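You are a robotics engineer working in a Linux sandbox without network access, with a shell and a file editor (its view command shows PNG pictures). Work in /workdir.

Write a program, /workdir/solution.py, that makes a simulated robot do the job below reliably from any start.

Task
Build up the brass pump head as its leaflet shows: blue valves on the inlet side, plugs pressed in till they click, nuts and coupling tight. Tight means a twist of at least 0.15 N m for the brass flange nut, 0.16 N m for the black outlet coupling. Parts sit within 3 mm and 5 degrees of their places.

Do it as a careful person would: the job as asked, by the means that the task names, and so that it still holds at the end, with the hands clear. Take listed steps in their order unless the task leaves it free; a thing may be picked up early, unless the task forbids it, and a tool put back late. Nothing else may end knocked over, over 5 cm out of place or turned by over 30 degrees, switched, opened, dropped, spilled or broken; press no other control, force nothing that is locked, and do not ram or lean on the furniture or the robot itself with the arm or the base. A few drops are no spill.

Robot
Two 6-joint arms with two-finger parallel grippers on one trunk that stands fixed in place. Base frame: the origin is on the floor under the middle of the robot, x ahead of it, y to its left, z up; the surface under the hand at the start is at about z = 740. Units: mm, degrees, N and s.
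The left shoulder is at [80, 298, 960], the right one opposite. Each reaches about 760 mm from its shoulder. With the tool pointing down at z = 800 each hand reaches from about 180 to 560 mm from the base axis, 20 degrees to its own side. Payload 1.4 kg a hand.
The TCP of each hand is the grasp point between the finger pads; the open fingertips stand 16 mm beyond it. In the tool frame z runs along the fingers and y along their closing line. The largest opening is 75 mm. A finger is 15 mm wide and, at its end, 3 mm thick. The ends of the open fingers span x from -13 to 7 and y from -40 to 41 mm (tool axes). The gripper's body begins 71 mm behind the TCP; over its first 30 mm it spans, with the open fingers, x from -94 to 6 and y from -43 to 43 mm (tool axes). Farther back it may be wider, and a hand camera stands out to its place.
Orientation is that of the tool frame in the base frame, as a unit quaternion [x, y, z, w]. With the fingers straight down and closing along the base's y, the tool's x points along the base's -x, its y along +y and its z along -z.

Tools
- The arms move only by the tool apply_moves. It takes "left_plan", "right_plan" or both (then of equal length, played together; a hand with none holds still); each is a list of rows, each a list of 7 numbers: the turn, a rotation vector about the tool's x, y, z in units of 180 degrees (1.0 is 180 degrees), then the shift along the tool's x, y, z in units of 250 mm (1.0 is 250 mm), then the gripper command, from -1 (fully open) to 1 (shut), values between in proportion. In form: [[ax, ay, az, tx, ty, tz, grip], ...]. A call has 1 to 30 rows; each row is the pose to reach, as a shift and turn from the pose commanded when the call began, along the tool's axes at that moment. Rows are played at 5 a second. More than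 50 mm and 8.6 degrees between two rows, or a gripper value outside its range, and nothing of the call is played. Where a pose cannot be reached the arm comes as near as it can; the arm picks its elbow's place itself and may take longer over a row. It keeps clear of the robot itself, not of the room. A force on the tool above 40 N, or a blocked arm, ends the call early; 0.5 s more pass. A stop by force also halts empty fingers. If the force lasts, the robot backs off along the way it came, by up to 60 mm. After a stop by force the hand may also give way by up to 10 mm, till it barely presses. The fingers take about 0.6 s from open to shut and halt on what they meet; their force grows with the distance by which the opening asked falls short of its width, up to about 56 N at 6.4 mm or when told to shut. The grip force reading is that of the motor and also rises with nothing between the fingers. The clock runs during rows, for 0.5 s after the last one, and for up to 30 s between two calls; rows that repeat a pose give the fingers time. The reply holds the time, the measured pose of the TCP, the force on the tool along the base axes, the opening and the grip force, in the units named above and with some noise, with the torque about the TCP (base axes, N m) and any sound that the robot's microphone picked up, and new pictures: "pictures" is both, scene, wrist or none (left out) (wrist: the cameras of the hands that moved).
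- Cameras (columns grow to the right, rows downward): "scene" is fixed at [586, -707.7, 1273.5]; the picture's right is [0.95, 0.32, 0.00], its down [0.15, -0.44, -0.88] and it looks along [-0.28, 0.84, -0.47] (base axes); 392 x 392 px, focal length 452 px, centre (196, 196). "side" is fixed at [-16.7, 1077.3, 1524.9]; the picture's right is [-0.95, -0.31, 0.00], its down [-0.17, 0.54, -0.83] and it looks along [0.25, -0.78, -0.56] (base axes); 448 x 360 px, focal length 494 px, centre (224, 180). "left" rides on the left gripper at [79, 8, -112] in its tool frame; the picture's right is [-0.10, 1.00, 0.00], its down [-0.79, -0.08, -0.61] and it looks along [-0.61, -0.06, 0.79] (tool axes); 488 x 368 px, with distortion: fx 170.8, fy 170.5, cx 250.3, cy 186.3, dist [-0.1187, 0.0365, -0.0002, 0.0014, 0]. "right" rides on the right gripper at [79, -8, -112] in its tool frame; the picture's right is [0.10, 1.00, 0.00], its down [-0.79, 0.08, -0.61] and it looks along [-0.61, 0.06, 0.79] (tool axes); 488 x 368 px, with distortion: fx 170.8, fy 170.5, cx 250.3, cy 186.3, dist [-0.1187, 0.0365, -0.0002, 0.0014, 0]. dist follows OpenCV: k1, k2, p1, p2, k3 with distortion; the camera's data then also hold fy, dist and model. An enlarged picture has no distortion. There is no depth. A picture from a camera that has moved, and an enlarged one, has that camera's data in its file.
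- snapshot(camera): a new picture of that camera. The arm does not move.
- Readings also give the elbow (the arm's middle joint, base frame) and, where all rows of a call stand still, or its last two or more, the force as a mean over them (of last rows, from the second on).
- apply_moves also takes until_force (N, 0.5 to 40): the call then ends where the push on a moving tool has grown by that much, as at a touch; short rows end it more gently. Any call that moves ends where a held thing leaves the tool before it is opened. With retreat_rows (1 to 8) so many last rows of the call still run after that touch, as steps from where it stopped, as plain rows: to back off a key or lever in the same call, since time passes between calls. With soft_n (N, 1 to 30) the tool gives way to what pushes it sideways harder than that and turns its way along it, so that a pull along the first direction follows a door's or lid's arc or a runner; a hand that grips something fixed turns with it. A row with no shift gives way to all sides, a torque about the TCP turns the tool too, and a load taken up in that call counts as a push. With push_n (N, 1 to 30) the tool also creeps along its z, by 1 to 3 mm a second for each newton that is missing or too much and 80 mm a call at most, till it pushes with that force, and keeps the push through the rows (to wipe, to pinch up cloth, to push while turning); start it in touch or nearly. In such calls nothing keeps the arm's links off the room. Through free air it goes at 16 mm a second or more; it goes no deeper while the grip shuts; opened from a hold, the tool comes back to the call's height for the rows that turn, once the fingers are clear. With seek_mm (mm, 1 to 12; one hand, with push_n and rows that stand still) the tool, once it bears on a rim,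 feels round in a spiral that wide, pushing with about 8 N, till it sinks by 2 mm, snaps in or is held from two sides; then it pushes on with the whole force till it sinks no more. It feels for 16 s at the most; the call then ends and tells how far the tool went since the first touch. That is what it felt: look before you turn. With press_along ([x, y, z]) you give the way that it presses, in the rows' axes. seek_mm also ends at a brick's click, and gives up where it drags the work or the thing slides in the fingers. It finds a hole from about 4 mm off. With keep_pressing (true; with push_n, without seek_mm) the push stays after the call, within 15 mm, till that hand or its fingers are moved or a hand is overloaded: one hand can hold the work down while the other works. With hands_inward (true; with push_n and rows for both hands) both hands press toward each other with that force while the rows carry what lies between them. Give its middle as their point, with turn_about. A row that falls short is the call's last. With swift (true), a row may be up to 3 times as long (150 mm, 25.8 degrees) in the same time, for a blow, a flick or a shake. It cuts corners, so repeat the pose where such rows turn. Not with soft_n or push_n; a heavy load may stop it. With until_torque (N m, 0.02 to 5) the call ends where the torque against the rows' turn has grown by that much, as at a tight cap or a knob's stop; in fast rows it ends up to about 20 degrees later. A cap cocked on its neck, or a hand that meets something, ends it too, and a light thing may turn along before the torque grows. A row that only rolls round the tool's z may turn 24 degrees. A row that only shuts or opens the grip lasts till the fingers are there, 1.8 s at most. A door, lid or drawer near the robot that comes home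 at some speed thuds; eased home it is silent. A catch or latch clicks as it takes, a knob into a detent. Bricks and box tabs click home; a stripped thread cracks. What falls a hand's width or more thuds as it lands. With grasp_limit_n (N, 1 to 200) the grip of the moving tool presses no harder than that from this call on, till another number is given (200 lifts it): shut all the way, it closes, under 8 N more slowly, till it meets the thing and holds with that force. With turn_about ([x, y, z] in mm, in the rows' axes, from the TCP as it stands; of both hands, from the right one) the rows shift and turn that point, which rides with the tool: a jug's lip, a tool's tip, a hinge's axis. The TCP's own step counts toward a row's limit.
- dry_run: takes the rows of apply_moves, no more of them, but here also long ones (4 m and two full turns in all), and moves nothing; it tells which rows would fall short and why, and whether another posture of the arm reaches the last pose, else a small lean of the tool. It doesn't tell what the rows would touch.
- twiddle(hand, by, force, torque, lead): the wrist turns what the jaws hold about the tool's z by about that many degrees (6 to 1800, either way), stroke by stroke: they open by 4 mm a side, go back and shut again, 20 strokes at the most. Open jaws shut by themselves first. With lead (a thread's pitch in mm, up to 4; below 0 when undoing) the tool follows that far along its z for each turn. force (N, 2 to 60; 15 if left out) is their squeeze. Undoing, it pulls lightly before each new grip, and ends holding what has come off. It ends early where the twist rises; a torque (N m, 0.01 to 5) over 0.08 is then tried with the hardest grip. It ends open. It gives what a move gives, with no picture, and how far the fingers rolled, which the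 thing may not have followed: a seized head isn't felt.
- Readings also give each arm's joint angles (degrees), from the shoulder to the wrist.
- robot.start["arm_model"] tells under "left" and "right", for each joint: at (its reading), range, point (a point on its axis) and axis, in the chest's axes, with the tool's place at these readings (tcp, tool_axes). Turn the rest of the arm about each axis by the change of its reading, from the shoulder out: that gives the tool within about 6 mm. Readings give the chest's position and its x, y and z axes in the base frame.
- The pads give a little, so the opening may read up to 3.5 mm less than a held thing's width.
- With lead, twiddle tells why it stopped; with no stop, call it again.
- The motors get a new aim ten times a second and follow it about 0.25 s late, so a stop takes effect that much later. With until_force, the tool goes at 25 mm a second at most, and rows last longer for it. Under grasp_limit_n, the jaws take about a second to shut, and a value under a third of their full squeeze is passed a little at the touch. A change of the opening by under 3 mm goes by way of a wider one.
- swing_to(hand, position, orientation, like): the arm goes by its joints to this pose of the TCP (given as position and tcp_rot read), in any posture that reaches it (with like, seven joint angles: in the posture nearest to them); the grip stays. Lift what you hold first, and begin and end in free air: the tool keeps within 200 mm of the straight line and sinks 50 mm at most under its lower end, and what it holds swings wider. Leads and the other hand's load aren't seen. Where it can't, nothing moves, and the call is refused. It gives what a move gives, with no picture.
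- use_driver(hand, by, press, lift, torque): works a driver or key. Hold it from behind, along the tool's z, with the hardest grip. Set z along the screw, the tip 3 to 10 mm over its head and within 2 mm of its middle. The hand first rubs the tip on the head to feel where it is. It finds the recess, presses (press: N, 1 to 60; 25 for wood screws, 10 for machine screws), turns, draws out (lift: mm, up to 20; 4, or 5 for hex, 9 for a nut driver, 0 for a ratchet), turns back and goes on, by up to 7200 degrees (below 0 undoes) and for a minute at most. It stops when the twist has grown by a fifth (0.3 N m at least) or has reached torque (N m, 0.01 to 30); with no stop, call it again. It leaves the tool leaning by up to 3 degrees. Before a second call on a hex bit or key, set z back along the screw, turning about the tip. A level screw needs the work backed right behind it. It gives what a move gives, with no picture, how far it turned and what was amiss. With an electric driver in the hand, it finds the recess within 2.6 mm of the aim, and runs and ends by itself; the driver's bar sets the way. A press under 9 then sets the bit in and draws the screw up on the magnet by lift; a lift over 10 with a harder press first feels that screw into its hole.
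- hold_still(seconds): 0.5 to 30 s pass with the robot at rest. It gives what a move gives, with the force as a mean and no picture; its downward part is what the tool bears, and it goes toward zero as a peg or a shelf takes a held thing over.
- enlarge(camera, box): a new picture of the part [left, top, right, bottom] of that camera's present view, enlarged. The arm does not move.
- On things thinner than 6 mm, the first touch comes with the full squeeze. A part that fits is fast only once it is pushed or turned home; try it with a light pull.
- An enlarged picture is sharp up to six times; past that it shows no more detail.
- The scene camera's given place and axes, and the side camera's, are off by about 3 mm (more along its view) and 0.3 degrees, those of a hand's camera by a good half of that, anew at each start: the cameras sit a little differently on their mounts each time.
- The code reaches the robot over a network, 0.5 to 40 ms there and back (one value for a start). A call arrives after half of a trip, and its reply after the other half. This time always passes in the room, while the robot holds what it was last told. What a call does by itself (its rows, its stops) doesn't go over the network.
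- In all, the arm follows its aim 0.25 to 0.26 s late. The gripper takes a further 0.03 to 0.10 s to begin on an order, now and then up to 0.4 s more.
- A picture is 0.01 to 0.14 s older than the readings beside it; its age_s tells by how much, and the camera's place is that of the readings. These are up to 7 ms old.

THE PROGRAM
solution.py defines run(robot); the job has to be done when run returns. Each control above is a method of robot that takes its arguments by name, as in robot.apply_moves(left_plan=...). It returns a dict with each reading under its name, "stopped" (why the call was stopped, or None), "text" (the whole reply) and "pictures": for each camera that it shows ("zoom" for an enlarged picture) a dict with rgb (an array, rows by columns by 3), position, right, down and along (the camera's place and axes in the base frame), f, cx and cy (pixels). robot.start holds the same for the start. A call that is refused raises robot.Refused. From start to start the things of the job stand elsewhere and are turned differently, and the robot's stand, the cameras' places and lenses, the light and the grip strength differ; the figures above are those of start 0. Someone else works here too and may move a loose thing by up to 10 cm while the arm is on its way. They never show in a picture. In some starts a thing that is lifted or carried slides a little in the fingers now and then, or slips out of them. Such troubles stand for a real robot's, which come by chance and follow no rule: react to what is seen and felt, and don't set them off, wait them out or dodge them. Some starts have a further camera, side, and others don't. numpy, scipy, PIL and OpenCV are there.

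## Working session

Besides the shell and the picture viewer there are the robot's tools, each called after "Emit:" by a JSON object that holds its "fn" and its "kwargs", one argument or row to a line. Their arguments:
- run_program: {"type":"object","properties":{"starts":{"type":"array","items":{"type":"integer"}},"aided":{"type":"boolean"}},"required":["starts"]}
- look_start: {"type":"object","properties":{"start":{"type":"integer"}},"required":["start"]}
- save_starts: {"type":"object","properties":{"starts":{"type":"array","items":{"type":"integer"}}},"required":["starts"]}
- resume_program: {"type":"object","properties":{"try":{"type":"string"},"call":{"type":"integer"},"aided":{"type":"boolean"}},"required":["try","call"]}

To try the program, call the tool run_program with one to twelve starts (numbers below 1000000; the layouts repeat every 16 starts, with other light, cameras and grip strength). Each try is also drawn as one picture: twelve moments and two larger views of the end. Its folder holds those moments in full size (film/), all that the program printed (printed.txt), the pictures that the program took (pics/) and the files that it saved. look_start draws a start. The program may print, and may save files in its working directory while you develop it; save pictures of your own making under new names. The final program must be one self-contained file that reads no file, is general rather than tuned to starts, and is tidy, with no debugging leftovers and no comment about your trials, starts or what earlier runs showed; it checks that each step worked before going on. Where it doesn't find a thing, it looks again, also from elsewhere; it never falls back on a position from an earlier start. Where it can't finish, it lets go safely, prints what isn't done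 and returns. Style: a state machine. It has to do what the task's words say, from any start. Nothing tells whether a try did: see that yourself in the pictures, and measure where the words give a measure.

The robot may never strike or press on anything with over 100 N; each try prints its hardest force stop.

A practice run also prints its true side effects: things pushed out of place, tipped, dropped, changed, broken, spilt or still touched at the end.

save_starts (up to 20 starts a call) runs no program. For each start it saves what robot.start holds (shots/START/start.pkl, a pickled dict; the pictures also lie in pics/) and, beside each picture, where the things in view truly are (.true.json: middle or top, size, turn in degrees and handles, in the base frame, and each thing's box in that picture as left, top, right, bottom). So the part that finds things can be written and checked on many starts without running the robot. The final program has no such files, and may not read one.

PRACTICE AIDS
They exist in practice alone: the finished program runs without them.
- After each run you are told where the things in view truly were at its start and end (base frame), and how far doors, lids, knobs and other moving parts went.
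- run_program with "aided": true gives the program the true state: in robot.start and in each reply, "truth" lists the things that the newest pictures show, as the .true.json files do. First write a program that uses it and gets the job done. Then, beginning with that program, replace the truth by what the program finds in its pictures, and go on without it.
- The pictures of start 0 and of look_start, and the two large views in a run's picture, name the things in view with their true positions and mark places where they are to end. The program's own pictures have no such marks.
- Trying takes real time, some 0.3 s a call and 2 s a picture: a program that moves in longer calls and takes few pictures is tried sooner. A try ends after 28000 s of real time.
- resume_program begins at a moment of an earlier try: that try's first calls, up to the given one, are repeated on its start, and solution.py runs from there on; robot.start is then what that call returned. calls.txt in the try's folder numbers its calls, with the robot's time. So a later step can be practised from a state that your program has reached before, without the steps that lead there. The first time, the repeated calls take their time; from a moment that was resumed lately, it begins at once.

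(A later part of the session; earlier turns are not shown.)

Emit:
{"fn": "run_program", "kwargs": {
  "starts": [244,245,246,247,248,249,250,251,252,253,254,255]
}}

```text
start 244: the program ran to its end; ended at 2228 s after 1443 calls; force stops 0; side effects: none; picture: runs/053_start244/film.png
truly, at the start (base frame, mm): blue check valve middle [376.0, 334.0, 755.0], turned -149.0 degrees; blue check valve middle [207.0, 160.0, 755.0], turned -144.0 degrees; blue check valve middle [589.0, 284.0, 755.0], turned 60.0 degrees; black valve cover middle [220.0, 18.0, 756.0], turned -90.0 degrees; red check valve middle [271.0, 162.0, 755.0], turned -116.0 degrees; red check valve middle [194.0, 291.0, 755.0], turned -104.0 degrees; red check valve middle [434.0, 362.0, 755.0], turned -175.0 degrees; black valve cover middle [288.0, 16.0, 756.0], turned -94.0 degrees; large jetter middle [276.0, -187.0, 753.0], turned -176.0 degrees; valve plug middle [288.0, 216.0, 750.0], turned -72.0 degrees; valve plug middle [351.0, 239.0, 750.0], turned 43.0 degrees; valve plug middle [450.0, 294.0, 750.0], turned -76.0 degrees; brass flange nut middle [542.0, -70.0, 747.0], turned 37.0 degrees; brass flange nut middle [274.0, -234.0, 747.0], turned -97.0 degrees; valve plug middle [470.0, 219.0, 750.0], turned 159.0 degrees; valve plug middle [502.0, -20.0, 750.0], turned -11.0 degrees
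truly, at the end (base frame, mm): blue check valve middle [378.0, 33.0, 789.0], turned 122.0 degrees; blue check valve middle [378.0, -11.0, 789.0], turned -116.0 degrees; blue check valve middle [378.0, 76.0, 789.0], turned 44.0 degrees; black valve cover middle [431.0, 33.0, 812.0], turned -90.0 degrees; red check valve middle [432.0, -10.0, 789.0], turned -133.0 degrees; red check valve middle [432.0, 76.0, 789.0], turned 77.0 degrees; red check valve middle [432.0, 33.0, 789.0], turned 135.0 degrees; black valve cover middle [377.0, 32.0, 812.0], turned -90.0 degrees; large jetter middle [405.0, -95.0, 811.0], turned 169.0 degrees; valve plug middle [432.0, 33.0, 798.0], turned -87.0 degrees; valve plug middle [378.0, 76.0, 798.0], turned 14.0 degrees; valve plug middle [432.0, 76.0, 798.0], turned -122.0 degrees; brass flange nut middle [378.0, 109.0, 823.0], turned -12.0 degrees; brass flange nut middle [432.0, -43.0, 823.0], turned 48.0 degrees; valve plug middle [432.0, -10.0, 798.0], turned 100.0 degrees; valve plug middle [378.0, -10.0, 798.0], turned 20.0 degrees
The pump head is built up.

start 245: the program ran to its end; ended at 2165 s after 1365 calls; force stops 0; side effects: none; picture: runs/053_start245/film.png
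truly, at the start (base frame, mm): blue check valve middle [391.0, 307.0, 755.0], turned -175.0 degrees; blue check valve middle [227.0, 122.0, 755.0], turned -75.0 degrees; blue check valve middle [529.0, 56.0, 755.0], turned 144.0 degrees; black valve cover middle [218.0, -38.0, 756.0], turned -95.0 degrees; red check valve middle [495.0, 170.0, 755.0], turned 64.0 degrees; red check valve middle [283.0, 327.0, 755.0], turned -72.0 degrees; red check valve middle [365.0, 177.0, 755.0], turned -161.0 degrees; black valve cover middle [287.0, -27.0, 756.0], turned -95.0 degrees; large jetter middle [539.0, -140.0, 753.0], turned -23.0 degrees; valve plug middle [429.0, 198.0, 750.0], turned -124.0 degrees; valve plug middle [319.0, 268.0, 750.0], turned 64.0 degrees; valve plug middle [283.0, 209.0, 750.0], turned 75.0 degrees; brass flange nut middle [522.0, -16.0, 747.0], turned -165.0 degrees; brass flange nut middle [512.0, -88.0, 747.0], turned -161.0 degrees; valve plug middle [454.0, 253.0, 750.0], turned -92.0 degrees; valve plug middle [277.0, 119.0, 750.0], turned -170.0 degrees
truly, at the end (base frame, mm): blue check valve middle [378.0, 26.0, 789.0], turned 155.0 degrees; blue check valve middle [378.0, -17.0, 789.0], turned -37.0 degrees; blue check valve middle [378.0, -60.0, 789.0], turned 112.0 degrees; black valve cover middle [431.0, -18.0, 812.0], turned -90.0 degrees; red check valve middle [432.0, -60.0, 789.0], turned 35.0 degrees; red check valve middle [432.0, 26.0, 789.0], turned -162.0 degrees; red check valve middle [432.0, -17.0, 789.0], turned 161.0 degrees; black valve cover middle [377.0, -17.0, 812.0], turned -90.0 degrees; large jetter middle [405.0, -146.0, 811.0], turned -11.0 degrees; valve plug middle [378.0, -17.0, 798.0],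 turned -154.0 degrees; valve plug middle [432.0, -17.0, 798.0], turned 49.0 degrees; valve plug middle [378.0, 26.0, 798.0], turned 59.0 degrees; brass flange nut middle [378.0, 59.0, 823.0], turned 39.0 degrees; brass flange nut middle [378.0, -93.0, 823.0], turned -71.0 degrees; valve plug middle [432.0, -60.0, 798.0], turned -153.0 degrees; valve plug middle [378.0, -60.0, 798.0], turned 179.0 degrees
APPROACH: the coupling doesn't lie as it did
The pump head is built up.

start 246: the program ran to its end; ended at 1875 s after 1034 calls; force stops 0; side effects: none; picture: runs/053_start246/film.png
truly, at the start (base frame, mm): blue check valve middle [414.0, 183.0, 755.0], turned -119.0 degrees; blue check valve middle [347.0, 183.0, 755.0], turned 83.0 degrees; blue check valve middle [386.0, 120.0, 755.0], turned -56.0 degrees; black valve cover middle [269.0, -36.0, 756.0], turned -81.0 degrees; red check valve middle [308.0, 263.0, 755.0], turned -134.0 degrees; red check valve middle [284.0, 190.0, 755.0], turned -130.0 degrees; red check valve middle [261.0, 271.0, 755.0], turned -122.0 degrees; black valve cover middle [331.0, -34.0, 756.0], turned -87.0 degrees; large jetter middle [353.0, -239.0, 753.0], turned -149.0 degrees; valve plug middle [411.0, 273.0, 750.0], turned 92.0 degrees; valve plug middle [560.0, 321.0, 750.0], turned 7.0 degrees; valve plug middle [326.0, 100.0, 750.0], turned -109.0 degrees; brass flange nut middle [288.0, -170.0, 747.0], turned -110.0 degrees; brass flange nut middle [494.0, -224.0, 747.0], turned -29.0 degrees; valve plug middle [474.0, 290.0, 750.0], turned 100.0 degrees; valve plug middle [528.0, 134.0, 750.0], turned 21.0 degrees
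truly, at the end (base frame, mm): blue check valve middle [428.0, -17.0, 789.0], turned -144.0 degrees; blue check valve middle [428.0, 26.0, 789.0], turned 37.0 degrees; blue check valve middle [428.0, -60.0, 789.0], turned -86.0 degrees; black valve cover middle [481.0, -18.0, 812.0], turned -90.0 degrees; red check valve middle [482.0, -17.0, 789.0], turned -135.0 degrees; red check valve middle [482.0, -60.0, 789.0], turned 162.0 degrees; red check valve middle [482.0, 26.0, 789.0], turned 103.0 degrees; black valve cover middle [427.0, -18.0, 812.0], turned -90.0 degrees; large jetter middle [455.0, -145.0, 811.0], turned -164.0 degrees; valve plug middle [482.0, -60.0, 798.0], turned 33.0 degrees; valve plug middle [482.0, 26.0, 798.0], turned -67.0 degrees; valve plug middle [428.0, -17.0, 798.0], turned -121.0 degrees; brass flange nut middle [482.0, 59.0, 823.0], turned -154.0 degrees; brass flange nut middle [482.0, -93.0, 823.0], turned 29.0 degrees; valve plug middle [482.0, -17.0, 798.0], turned 57.0 degrees; valve plug middle [428.0, 26.0, 798.0], turned -23.0 degrees
APPROACH: the blue valve doesn't lie as it did
The pump head is built up.

start 247: the program ran to its end; ended at 2853 s after 1715 calls; force stops 0; side effects: none; picture: runs/053_start247/film.png
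truly, at the start (base frame, mm): blue check valve middle [465.0, 192.0, 755.0], turned -1.0 degrees; blue check valve middle [436.0, 54.0, 755.0], turned 158.0 degrees; blue check valve middle [506.0, 110.0, 755.0], turned -76.0 degrees; black valve cover middle [380.0, -72.0, 756.0], turned -90.0 degrees; red check valve middle [340.0, 156.0, 755.0], turned 157.0 degrees; red check valve middle [642.0, 130.0, 755.0], turned 77.0 degrees; red check valve middle [321.0, -150.0, 755.0], turned 13.0 degrees; black valve cover middle [430.0, -82.0, 756.0], turned -90.0 degrees; large jetter middle [359.0, -325.0, 753.0], turned -178.0 degrees; valve plug middle [431.0, 103.0, 750.0], turned -130.0 degrees; valve plug middle [691.0, 15.0, 750.0], turned 86.0 degrees; valve plug middle [364.0, 68.0, 750.0], turned 61.0 degrees; brass flange nut middle [584.0, -280.0, 747.0], turned 48.0 degrees; brass flange nut middle [679.0, -184.0, 747.0], turned 23.0 degrees; valve plug middle [688.0, 234.0, 750.0], turned 63.0 degrees; valve plug middle [397.0, 176.0, 750.0], turned 43.0 degrees
truly, at the end (base frame, mm): blue check valve middle [528.0, -25.0, 789.0], turned -31.0 degrees; blue check valve middle [528.0, -111.0, 789.0], turned 131.0 degrees; blue check valve middle [528.0, -68.0, 789.0], turned -92.0 degrees; black valve cover middle [581.0, -68.0, 812.0], turned -90.0 degrees; red check valve middle [582.0, -24.0, 789.0], turned 94.0 degrees; red check valve middle [582.0, -110.0, 789.0], turned 46.0 degrees; red check valve middle [582.0, -68.0, 789.0], turned -15.0 degrees; black valve cover middle [527.0, -68.0, 812.0], turned 90.0 degrees; large jetter middle [555.0, -196.0, 811.0], turned -164.0 degrees; valve plug middle [528.0, -110.0, 798.0], turned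 -102.0 degrees; valve plug middle [528.0, -25.0, 798.0], turned 79.0 degrees; valve plug middle [528.0, -67.0, 798.0], turned 16.0 degrees; brass flange nut middle [528.0, -144.0, 823.0], turned 15.0 degrees; brass flange nut middle [528.0, 8.0, 823.0], turned -33.0 degrees; valve plug middle [582.0, -25.0, 798.0], turned -2.0 degrees; valve plug middle [582.0, -111.0, 798.0], turned -47.0 degrees
INSERT: the plug doesn't go in
INSERT: the plug doesn't go in
The pump head is built up.

start 248: the program ran to its end; ended at 2353 s after 1419 calls; force stops 0; side effects: none; picture: runs/053_start248/film.png
truly, at the start (base frame, mm): blue check valve middle [315.0, -8.0, 755.0], turned 14.0 degrees; blue check valve middle [316.0, 265.0, 755.0], turned -114.0 degrees; blue check valve middle [356.0, -47.0, 755.0], turned 11.0 degrees; black valve cover middle [426.0, -44.0, 756.0], turned -45.0 degrees; red check valve middle [545.0, 351.0, 755.0], turned -156.0 degrees; red check valve middle [486.0, 368.0, 755.0], turned 133.0 degrees; red check valve middle [520.0, 298.0, 755.0], turned -172.0 degrees; black valve cover middle [470.0, 1.0, 756.0], turned -45.0 degrees; large jetter middle [612.0, -115.0, 753.0], turned 167.0 degrees; valve plug middle [386.0, 227.0, 750.0], turned 11.0 degrees; valve plug middle [351.0, 354.0, 750.0], turned -72.0 degrees; valve plug middle [412.0, 343.0, 750.0], turned -145.0 degrees; brass flange nut middle [660.0, -215.0, 747.0], turned 41.0 degrees; brass flange nut middle [503.0, -154.0, 747.0], turned 20.0 degrees; valve plug middle [377.0, 88.0, 750.0], turned -105.0 degrees; valve plug middle [266.0, 167.0, 750.0], turned -139.0 degrees
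truly, at the end (base frame, mm): blue check valve middle [527.0, 78.0, 789.0], turned 45.0 degrees; blue check valve middle [497.0, 109.0, 789.0], turned -97.0 degrees; blue check valve middle [557.0, 48.0, 789.0], turned 27.0 degrees; black valve cover middle [564.0, 116.0, 812.0], turned -45.0 degrees; red check valve middle [565.0, 116.0, 789.0], turned 173.0 degrees; red check valve middle [535.0, 147.0, 789.0], turned 88.0 degrees; red check valve middle [596.0, 86.0, 789.0], turned 159.0 degrees; black valve cover middle [527.0, 77.0, 812.0], turned -45.0 degrees; large jetter middle [637.0, 7.0, 811.0], turned 61.0 degrees; valve plug middle [497.0, 109.0, 798.0], turned -3.0 degrees; valve plug middle [535.0, 147.0, 798.0], turned -101.0 degrees; valve plug middle [596.0, 86.0, 798.0], turned -174.0 degrees; brass flange nut middle [619.0, 63.0, 823.0], turned 90.0 degrees; brass flange nut middle [581.0, 24.0, 823.0], turned 31.0 degrees; valve plug middle [558.0, 48.0, 798.0], turned -103.0 degrees; valve plug middle [565.0, 116.0, 798.0], turned -66.0 degrees
The pump head is built up.

start 249: the program ran to its end; ended at 2178 s after 1360 calls; force stops 1, the hardest at 40 N; side effects: none; picture: runs/053_start249/film.png
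truly, at the start (base frame, mm): blue check valve middle [532.0, 166.0, 755.0], turned -62.0 degrees; blue check valve middle [524.0, 29.0, 755.0], turned -133.0 degrees; blue check valve middle [542.0, 84.0, 755.0], turned 57.0 degrees; black valve cover middle [205.0, -82.0, 752.0], turned -86.0 degrees; red check valve middle [299.0, 172.0, 755.0], turned 12.0 degrees; red check valve middle [277.0, 360.0, 755.0], turned 80.0 degrees; red check valve middle [191.0, 347.0, 755.0], turned 73.0 degrees; black valve cover middle [296.0, 18.0, 756.0], turned -87.0 degrees; large jetter middle [348.0, -152.0, 753.0], turned -60.0 degrees; valve plug middle [522.0, 245.0, 750.0], turned -11.0 degrees; valve plug middle [381.0, 267.0, 750.0], turned 145.0 degrees; valve plug middle [422.0, 368.0, 750.0], turned -49.0 degrees; brass flange nut middle [282.0, -200.0, 747.0], turned 23.0 degrees; brass flange nut middle [486.0, -241.0, 747.0], turned 175.0 degrees; valve plug middle [223.0, 122.0, 750.0], turned -21.0 degrees; valve plug middle [214.0, 185.0, 750.0], turned 67.0 degrees
truly, at the end (base frame, mm): blue check valve middle [378.0, 76.0, 789.0], turned -108.0 degrees; blue check valve middle [378.0, -10.0, 789.0], turned -164.0 degrees; blue check valve middle [378.0, 32.0, 789.0], turned 42.0 degrees; black valve cover middle [431.0, 33.0, 812.0], turned -90.0 degrees; red check valve middle [432.0, -11.0, 789.0], turned 29.0 degrees; red check valve middle [432.0, 33.0, 789.0], turned 7.0 degrees; red check valve middle [432.0, 76.0, 789.0], turned -22.0 degrees; black valve cover middle [378.0, 32.0, 812.0], turned -90.0 degrees; large jetter middle [405.0, -95.0, 811.0], turned -75.0 degrees; valve plug middle [432.0, -10.0, 798.0], turned -56.0 degrees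; valve plug middle [378.0, 75.0, 798.0], turned 98.0 degrees; valve plug middle [432.0, 75.0, 798.0], turned -167.0 degrees; brass flange nut middle [378.0, -44.0, 823.0], turned 90.0 degrees; brass flange nut middle [378.0, 108.0, 823.0], turned 157.0 degrees; valve plug middle [378.0, 33.0, 798.0], turned -65.0 degrees; valve plug middle [432.0, 32.0, 798.0], turned 157.0 degrees
GRASP: the right arm was stopped: stopped in row 1 (right hand): the force on the tool passed its limit at 40 N (the readings are from after the stop); the commanded pose is now the measured one
The pump head is built up.

start 250: the program ran to its end; ended at 2147 s after 1228 calls; force stops 0; side effects: none; picture: runs/053_start250/film.png
truly, at the start (base frame, mm): blue check valve middle [269.0, 255.0, 755.0], turned -7.0 degrees; blue check valve middle [544.0, 381.0, 755.0], turned 26.0 degrees; blue check valve middle [656.0, 217.0, 755.0], turned 6.0 degrees; black valve cover middle [291.0, 13.0, 753.0], turned -85.0 degrees; red check valve middle [430.0, 242.0, 755.0], turned -42.0 degrees; red check valve middle [511.0, 210.0, 755.0], turned 159.0 degrees; red check valve middle [402.0, 298.0, 755.0], turned 55.0 degrees; black valve cover middle [390.0, -1.0, 756.0], turned -86.0 degrees; large jetter middle [385.0, -151.0, 753.0], turned -103.0 degrees; valve plug middle [599.0, 193.0, 750.0], turned -76.0 degrees; valve plug middle [620.0, 126.0, 750.0], turned -110.0 degrees; valve plug middle [521.0, 324.0, 750.0], turned 7.0 degrees; brass flange nut middle [590.0, -261.0, 747.0], turned -47.0 degrees; brass flange nut middle [332.0, -214.0, 747.0], turned -59.0 degrees; valve plug middle [676.0, 388.0, 750.0], turned 129.0 degrees; valve plug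 middle [469.0, 333.0, 750.0], turned 156.0 degrees
truly, at the end (base frame, mm): blue check valve middle [478.0, 32.0, 789.0], turned 42.0 degrees; blue check valve middle [478.0, 76.0, 789.0], turned -49.0 degrees; blue check valve middle [478.0, -11.0, 789.0], turned -24.0 degrees; black valve cover middle [531.0, 32.0, 812.0], turned -90.0 degrees; red check valve middle [532.0, 32.0, 789.0], turned -55.0 degrees; red check valve middle [532.0, -11.0, 789.0], turned 142.0 degrees; red check valve middle [532.0, 75.0, 789.0], turned 12.0 degrees; black valve cover middle [477.0, 32.0, 812.0], turned -90.0 degrees; large jetter middle [505.0, -96.0, 811.0], turned -118.0 degrees; valve plug middle [478.0, 75.0, 798.0], turned -121.0 degrees; valve plug middle [478.0, -11.0, 798.0], turned -116.0 degrees; valve plug middle [532.0, -10.0, 798.0], turned -40.0 degrees; brass flange nut middle [532.0, -44.0, 823.0], turned -30.0 degrees; brass flange nut middle [532.0, 108.0, 823.0], turned -95.0 degrees; valve plug middle [532.0, 75.0, 798.0], turned 36.0 degrees; valve plug middle [532.0, 32.0, 798.0], turned 114.0 degrees
The pump head is built up.

start 251: the program ran to its end; ended at 2088 s after 1191 calls; force stops 0; side effects: none; picture: runs/053_start251/film.png
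truly, at the start (base frame, mm): blue check valve middle [471.0, 196.0, 755.0], turned 129.0 degrees; blue check valve middle [394.0, 317.0, 755.0], turned 69.0 degrees; blue check valve middle [373.0, 78.0, 755.0], turned -28.0 degrees; black valve cover middle [320.0, -32.0, 756.0], turned -90.0 degrees; red check valve middle [271.0, -32.0, 755.0], turned -7.0 degrees; red check valve middle [323.0, 108.0, 755.0], turned -21.0 degrees; red check valve middle [610.0, 21.0, 755.0], turned -161.0 degrees; black valve cover middle [378.0, -57.0, 756.0], turned -91.0 degrees; large jetter middle [270.0, -295.0, 753.0], turned -121.0 degrees; valve plug middle [568.0, 145.0, 750.0], turned -100.0 degrees; valve plug middle [292.0, 246.0, 750.0], turned -122.0 degrees; valve plug middle [376.0, 140.0, 750.0], turned -112.0 degrees; brass flange nut middle [388.0, -241.0, 747.0], turned -72.0 degrees; brass flange nut middle [277.0, -164.0, 747.0], turned 85.0 degrees; valve plug middle [514.0, 357.0, 750.0], turned 164.0 degrees; valve plug middle [417.0, 266.0, 750.0], turned -7.0 degrees
truly, at the end (base frame, mm): blue check valve middle [478.0, -18.0, 789.0], turned 110.0 degrees; blue check valve middle [478.0, 25.0, 789.0], turned 25.0 degrees; blue check valve middle [477.0, -60.0, 789.0], turned -15.0 degrees; black valve cover middle [531.0, -18.0, 812.0], turned -90.0 degrees; red check valve middle [531.0, 25.0, 789.0], turned -39.0 degrees; red check valve middle [532.0, -18.0, 789.0], turned -52.0 degrees; red check valve middle [532.0, -61.0, 789.0], turned -180.0 degrees; black valve cover middle [477.0, -18.0, 812.0], turned -90.0 degrees; large jetter middle [505.0, -145.0, 811.0], turned 164.0 degrees; valve plug middle [478.0, -60.0, 798.0], turned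 -132.0 degrees; valve plug middle [532.0, -17.0, 798.0], turned -151.0 degrees; valve plug middle [478.0, -17.0, 798.0], turned -119.0 degrees; brass flange nut middle [478.0, -93.0, 823.0], turned 9.0 degrees; brass flange nut middle [478.0, 59.0, 823.0], turned -2.0 degrees; valve plug middle [532.0, 26.0, 798.0], turned 103.0 degrees; valve plug middle [478.0, 26.0, 798.0], turned -61.0 degrees
APPROACH: the blue valve doesn't lie as it did
The pump head is built up.

start 252: the program ran to its end; ended at 2257 s after 1406 calls; force stops 0; side effects: none; picture: runs/053_start252/film.png
truly, at the start (base frame, mm): blue check valve middle [488.0, 357.0, 755.0], turned -152.0 degrees; blue check valve middle [272.0, 191.0, 755.0], turned 48.0 degrees; blue check valve middle [324.0, 363.0, 755.0], turned 128.0 degrees; black valve cover middle [173.0, 48.0, 744.0], turned -91.0 degrees; red check valve middle [573.0, 415.0, 755.0], turned 171.0 degrees; red check valve middle [343.0, 230.0, 755.0], turned 78.0 degrees; red check valve middle [238.0, 418.0, 755.0], turned -170.0 degrees; black valve cover middle [286.0, 55.0, 756.0], turned -94.0 degrees; large jetter middle [386.0, -124.0, 753.0], turned -58.0 degrees; valve plug middle [296.0, 260.0, 750.0], turned 94.0 degrees; valve plug middle [221.0, 204.0, 750.0], turned 77.0 degrees; valve plug middle [174.0, 289.0, 750.0], turned 23.0 degrees; brass flange nut middle [506.0, 27.0, 747.0], turned 66.0 degrees; brass flange nut middle [276.0, -238.0, 747.0], turned 136.0 degrees; valve plug middle [634.0, 281.0, 750.0], turned 33.0 degrees; valve plug middle [510.0, 88.0, 750.0], turned 138.0 degrees
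truly, at the end (base frame, mm): blue check valve middle [378.0, 126.0, 789.0], turned 145.0 degrees; blue check valve middle [378.0, 40.0, 789.0], turned 34.0 degrees; blue check valve middle [378.0, 83.0, 789.0], turned 112.0 degrees; black valve cover middle [432.0, 82.0, 812.0], turned 90.0 degrees; red check valve middle [432.0, 83.0, 789.0], turned 127.0 degrees; red check valve middle [431.0, 39.0, 789.0], turned 78.0 degrees; red check valve middle [432.0, 125.0, 789.0], turned -169.0 degrees; black valve cover middle [378.0, 82.0, 812.0], turned -90.0 degrees; large jetter middle [405.0, -45.0, 811.0], turned -30.0 degrees; valve plug middle [378.0, 126.0, 798.0], turned 33.0 degrees; valve plug middle [432.0, 40.0, 798.0], turned -179.0 degrees; valve plug middle [432.0, 125.0, 798.0], turned 115.0 degrees; brass flange nut middle [378.0, 7.0, 823.0], turned 75.0 degrees; brass flange nut middle [432.0, 159.0, 823.0], turned 152.0 degrees; valve plug middle [432.0, 83.0, 798.0], turned -11.0 degrees; valve plug middle [378.0, 39.0, 798.0], turned 78.0 degrees
APPROACH: the blue valve doesn't lie as it did
GRASP: the fingers didn't close on the plug
The pump head is built up.

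start 253: the program ran to its end; ended at 1670 s after 965 calls; force stops 0; side effects: none; picture: runs/053_start253/film.png
truly, at the start (base frame, mm): blue check valve middle [435.0, 230.0, 755.0], turned 12.0 degrees; blue check valve middle [518.0, 3.0, 755.0], turned 116.0 degrees; blue check valve middle [228.0, 119.0, 755.0], turned 119.0 degrees; black valve cover middle [202.0, -111.0, 756.0], turned -97.0 degrees; red check valve middle [389.0, 46.0, 755.0], turned -43.0 degrees; red check valve middle [280.0, 40.0, 755.0], turned 178.0 degrees; red check valve middle [175.0, 162.0, 755.0], turned 42.0 degrees; black valve cover middle [285.0, -141.0, 756.0], turned -95.0 degrees; large jetter middle [373.0, -365.0, 753.0], turned 82.0 degrees; valve plug middle [300.0, 132.0, 750.0], turned 84.0 degrees; valve plug middle [489.0, -120.0, 750.0], turned 29.0 degrees; valve plug middle [339.0, 80.0, 750.0], turned 71.0 degrees; brass flange nut middle [531.0, -206.0, 747.0], turned -22.0 degrees; brass flange nut middle [455.0, -352.0, 747.0], turned 78.0 degrees; valve plug middle [492.0, 55.0, 750.0], turned -77.0 degrees; valve plug middle [431.0, 122.0, 750.0], turned 145.0 degrees
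truly, at the end (base frame, mm): blue check valve middle [378.0, -75.0, 789.0], turned -35.0 degrees; blue check valve middle [378.0, -161.0, 789.0], turned 85.0 degrees; blue check valve middle [378.0, -117.0, 789.0], turned 72.0 degrees; black valve cover middle [432.0, -118.0, 812.0], turned 90.0 degrees; red check valve middle [432.0, -161.0, 789.0], turned -162.0 degrees; red check valve middle [432.0, -118.0, 789.0], turned 148.0 degrees; red check valve middle [432.0, -75.0, 789.0], turned -117.0 degrees; black valve cover middle [377.0, -117.0, 812.0], turned -90.0 degrees; large jetter middle [373.0, -365.0, 753.0], turned 82.0 degrees; valve plug middle [432.0, -75.0, 798.0], turned 100.0 degrees; valve plug middle [378.0, -161.0, 798.0], turned 96.0 degrees; valve plug middle [378.0, -75.0, 798.0], turned 57.0 degrees; brass flange nut middle [378.0, -194.0, 823.0], turned 90.0 degrees; brass flange nut middle [378.0, -42.0, 823.0], turned 38.0 degrees; valve plug middle [432.0, -160.0, 798.0], turned -106.0 degrees; valve plug middle [432.0, -118.0, 798.0], turned 131.0 degrees
CARRY: the right arm was stopped: stopped in row 10 (right hand): the held thing left the tool; the commanded pose is now the measured one
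APPROACH: the nut doesn't lie as it did
No loose nut was seen.
No loose nut was seen.
No loose nut was seen.
No loose nut was seen.
Not done: 2 x nut
Not done: 1 x jetter
Not done: 1 x coupling

start 254: the program ran to its end; ended at 2457 s after 1427 calls; force stops 0; side effects: none; picture: runs/053_start254/film.png
truly, at the start (base frame, mm): blue check valve middle [280.0, 353.0, 755.0], turned -80.0 degrees; blue check valve middle [376.0, 220.0, 755.0], turned 89.0 degrees; blue check valve middle [406.0, 372.0, 755.0], turned -47.0 degrees; black valve cover middle [189.0, 28.0, 751.0], turned -90.0 degrees; red check valve middle [203.0, 236.0, 755.0], turned -70.0 degrees; red check valve middle [470.0, 290.0, 755.0], turned 66.0 degrees; red check valve middle [575.0, 172.0, 755.0], turned -96.0 degrees; black valve cover middle [279.0, 14.0, 756.0], turned -78.0 degrees; large jetter middle [331.0, -265.0, 753.0], turned 16.0 degrees; valve plug middle [196.0, 296.0, 750.0], turned 178.0 degrees; valve plug middle [543.0, 309.0, 750.0], turned 95.0 degrees; valve plug middle [255.0, 191.0, 750.0], turned 71.0 degrees; brass flange nut middle [323.0, 217.0, 747.0], turned 59.0 degrees; brass flange nut middle [481.0, -217.0, 747.0], turned -85.0 degrees; valve plug middle [457.0, 360.0, 750.0], turned 44.0 degrees; valve plug middle [273.0, 282.0, 750.0], turned 17.0 degrees
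truly, at the end (base frame, mm): blue check valve middle [378.0, 33.0, 789.0], turned -170.0 degrees; blue check valve middle [378.0, -11.0, 789.0], turned 73.0 degrees; blue check valve middle [378.0, 76.0, 789.0], turned -49.0 degrees; black valve cover middle [433.0, 33.0, 812.0], turned 90.0 degrees; red check valve middle [432.0, 76.0, 789.0], turned -174.0 degrees; red check valve middle [431.0, 33.0, 789.0], turned 46.0 degrees; red check valve middle [432.0, -10.0, 789.0], turned -121.0 degrees; black valve cover middle [377.0, 33.0, 812.0], turned -90.0 degrees; large jetter middle [405.0, -95.0, 811.0], turned 33.0 degrees; valve plug middle [432.0, 76.0, 799.0], turned -99.0 degrees; valve plug middle [432.0, -10.0, 798.0], turned 20.0 degrees; valve plug middle [378.0, 33.0, 798.0], turned 73.0 degrees; brass flange nut middle [378.0, 109.0, 823.0], turned -92.0 degrees; brass flange nut middle [432.0, 109.0, 824.0], turned -144.0 degrees; valve plug middle [378.0, 76.0, 798.0], turned -58.0 degrees; valve plug middle [378.0, -10.0, 798.0], turned -62.0 degrees
ALIGN: the head doesn't show behind the nut
ALIGN: the head doesn't show behind the nut
SCREW: the left arm was stopped: stopped in row 3 (left hand): the held thing left the tool; the commanded pose is now the measured one
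CHECK: the coupling isn't in its place
No loose coupling was seen.
No loose coupling was seen.
No loose coupling was seen.
No loose coupling was seen.
Not done: 1 x coupling

start 255: the program ran to its end; ended at 1969 s after 1104 calls; force stops 0; side effects: none; picture: runs/053_start255/film.png
truly, at the start (base frame, mm): blue check valve middle [454.0, 222.0, 755.0], turned 20.0 degrees; blue check valve middle [496.0, 140.0, 755.0], turned -171.0 degrees; blue check valve middle [275.0, 159.0, 755.0], turned 153.0 degrees; black valve cover middle [192.0, -155.0, 754.0], turned -78.0 degrees; red check valve middle [281.0, 221.0, 755.0], turned -55.0 degrees; red check valve middle [513.0, -39.0, 755.0], turned -163.0 degrees; red check valve middle [214.0, 7.0, 755.0], turned -90.0 degrees; black valve cover middle [282.0, -142.0, 756.0], turned -81.0 degrees; large jetter middle [284.0, -402.0, 753.0], turned -13.0 degrees; valve plug middle [292.0, 87.0, 750.0], turned -118.0 degrees; valve plug middle [590.0, 112.0, 750.0], turned -152.0 degrees; valve plug middle [348.0, 55.0, 750.0], turned 162.0 degrees; brass flange nut middle [462.0, -369.0, 747.0], turned -4.0 degrees; brass flange nut middle [205.0, -422.0, 747.0], turned -39.0 degrees; valve plug middle [522.0, -90.0, 750.0], turned -51.0 degrees; valve plug middle [279.0, 19.0, 750.0], turned 151.0 degrees
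truly, at the end (base frame, mm): blue check valve middle [378.0, -75.0, 789.0], turned -23.0 degrees; blue check valve middle [378.0, -161.0, 789.0], turned 143.0 degrees; blue check valve middle [378.0, -117.0, 789.0], turned 108.0 degrees; black valve cover middle [431.0, -117.0, 812.0], turned -90.0 degrees; red check valve middle [432.0, -74.0, 789.0], turned -111.0 degrees; red check valve middle [432.0, -161.0, 789.0], turned 174.0 degrees; red check valve middle [432.0, -118.0, 789.0], turned -75.0 degrees; black valve cover middle [377.0, -117.0, 812.0], turned -90.0 degrees; large jetter middle [405.0, -245.0, 811.0], turned 30.0 degrees; valve plug middle [432.0, -117.0, 798.0], turned -135.0 degrees; valve plug middle [432.0, -74.0, 798.0], turned 148.0 degrees; valve plug middle [378.0, -74.0, 798.0], turned 180.0 degrees; brass flange nut middle [378.0, -193.0, 823.0], turned 16.0 degrees; brass flange nut middle [378.0, -41.0, 823.0], turned -56.0 degrees; valve plug middle [378.0, -160.0, 798.0], turned -5.0 degrees; valve plug middle [378.0, -117.0, 798.0], turned 118.0 degrees
APPROACH: the nut doesn't lie as it did
The pump head is built up.
```

```bash
cd /workdir; for s in 253 254; do grep -n swing_to runs/053_start$s/calls.txt | tail -22 | awk -F'[: ]' '{printf "%s ",$2}'; echo; done
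cat > /tmp/t8.py <<'E'
import subprocess
for s in (253,254):
    C=[l.split() for l in open(f'runs/053_start{s}/calls.txt') if l[0].isdigit()]
    print(s,' '.join((c[0] if int(c[0])%50==0 else '')+{'e':'e','a':'.','s':'S','h':'h'}[c[3][0]] for c in C[-520:]).replace(' ',''))
E
python3 /tmp/t8.py
```

```text
5 7 30 101 122 168 190 260 308 508 836 884 943 
5 7 42 64 516 615 783 983 1078 1087 1098 1285 1340 1398 
253 ....450.....e................................e...........500.ee...e.S..eeeee..eeee..eeeee..ee...e.e.e........e550..e................................e..............600.................e................................650...................e..e.................e.eee....e700.e.e........e........e..e.........................750.........e................................e.......800.....ee.eee.eee.eeee.ee.eee.ee.eeee.S.eee.eeeee.ee850.ee..eeee.ee.eee.eeee.eeeee.ee.ee.S.ee.eee.eeeee.e900ee.e..ee.eee.ee.eee.eee.eee.ee.eee.ee.eeee.S.eee.e950ee.ee.ee..eee...
254 .....eee...e.e.e.......eeeee..eee...e.e.e.950......eeeee..eee...e.e.e.......e.S..e.............1000..................e..............................e1050....................e..e....S..e.e...S........e.S.1100.e................................................1150.............e.eeee...e.e.e.....e..ee...e.e.e.....1200..e......e.....e.......e....e......e.......e.....e1250.e.e.e..eee.ee.ee.eeee.eeee.eeee.e.S.ee.ee.eee.eee1300eee.ee.eee..eeeee.ee.ee.eee.eeeee.ee.ee.S.ee.ee.ee1350eee.eeee.ee..eeeeeee.eee.eee.ee.eeee.eee.eeee.e.S.1400ee.ee.eee.eee.e.eee..eeee...
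```

View /workdir/runs/053_start254/film.png

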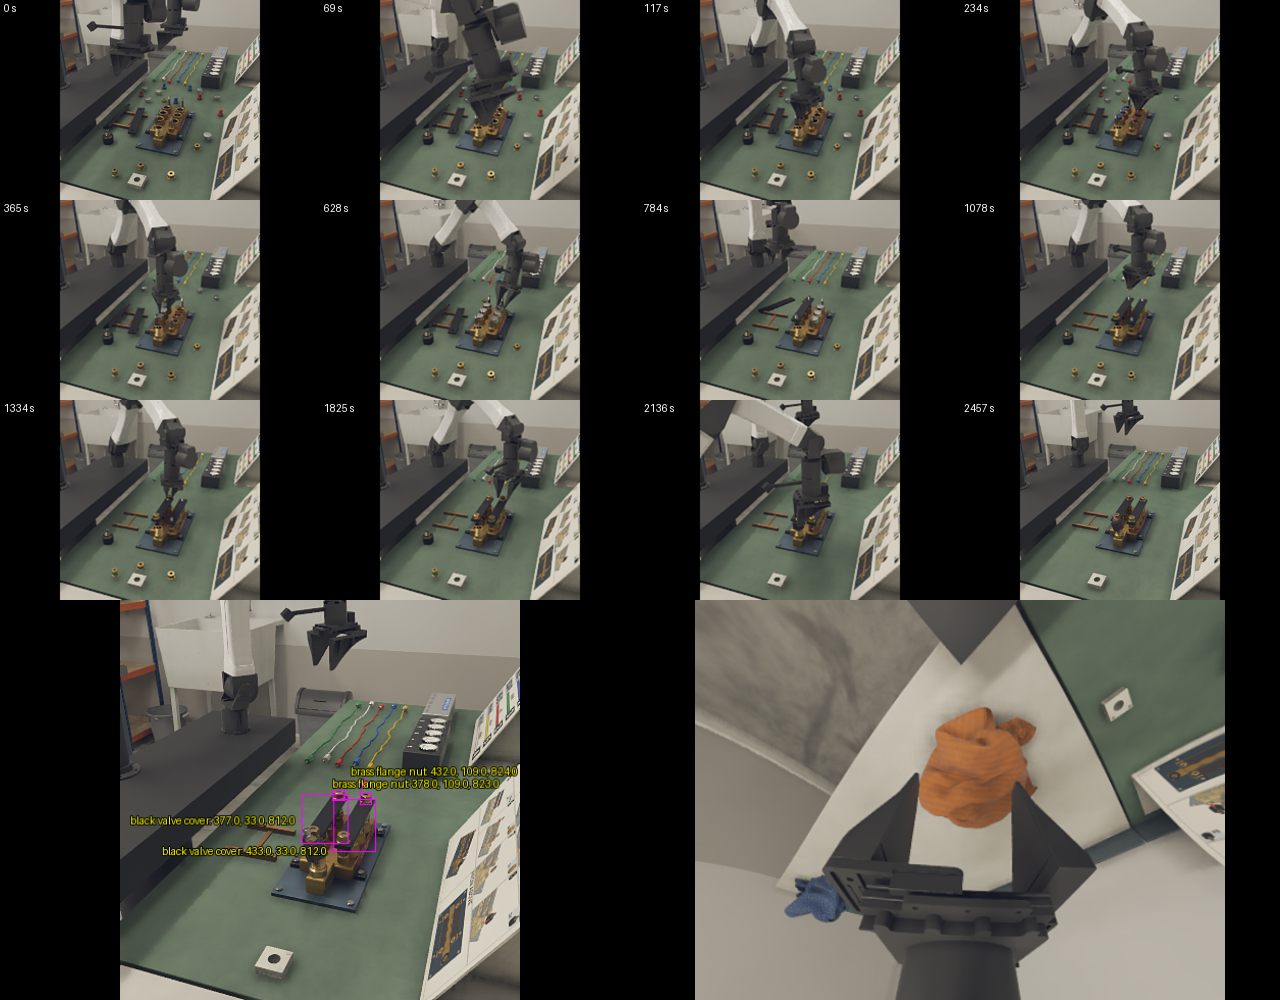

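```bash
cd /workdir; (./py tools/raw.py 053_start254 1226 1260 r1 4 300 & ./py tools/raw.py 053_start253 506 543 r2 5 260; wait)
```

```text
369 369
298 298
```

View /workdir/view/r1.png

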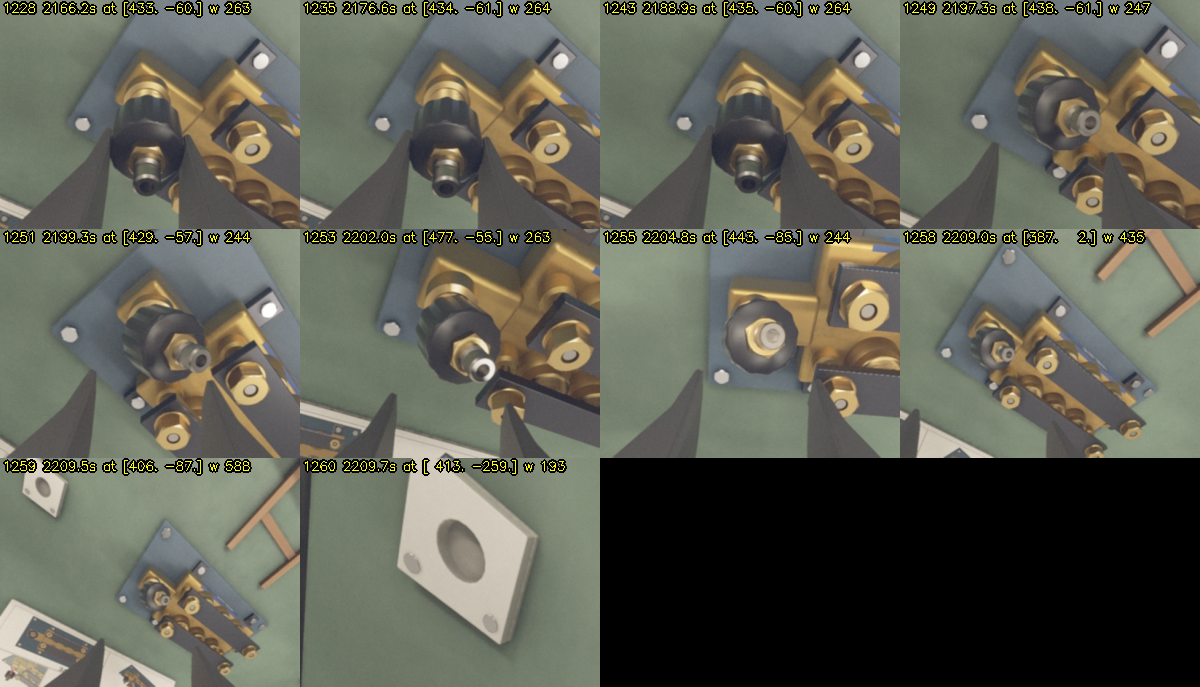

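View /workdir/view/r2.png

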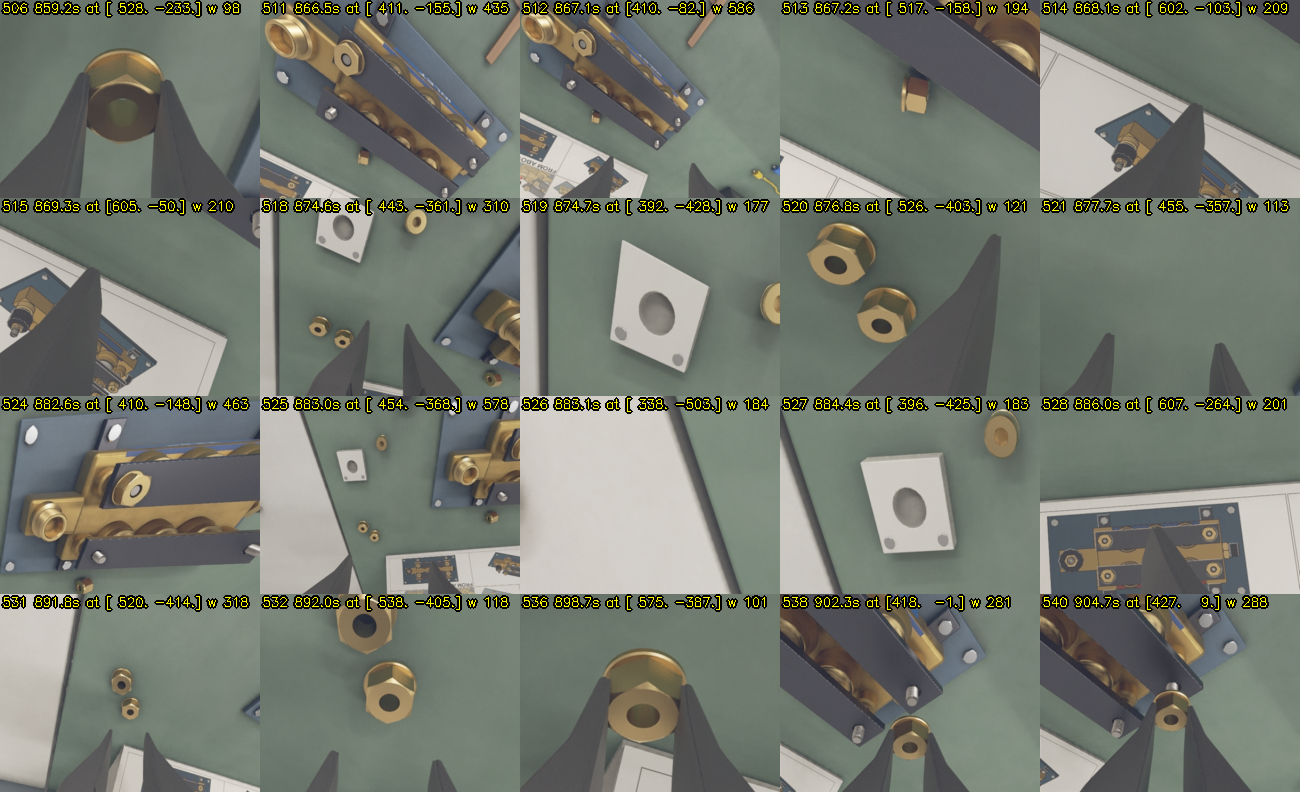

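```bash
cd /workdir; ./py tools/raw.py 053_start253 805 835 r2 6 250
```

```text
298 298
```

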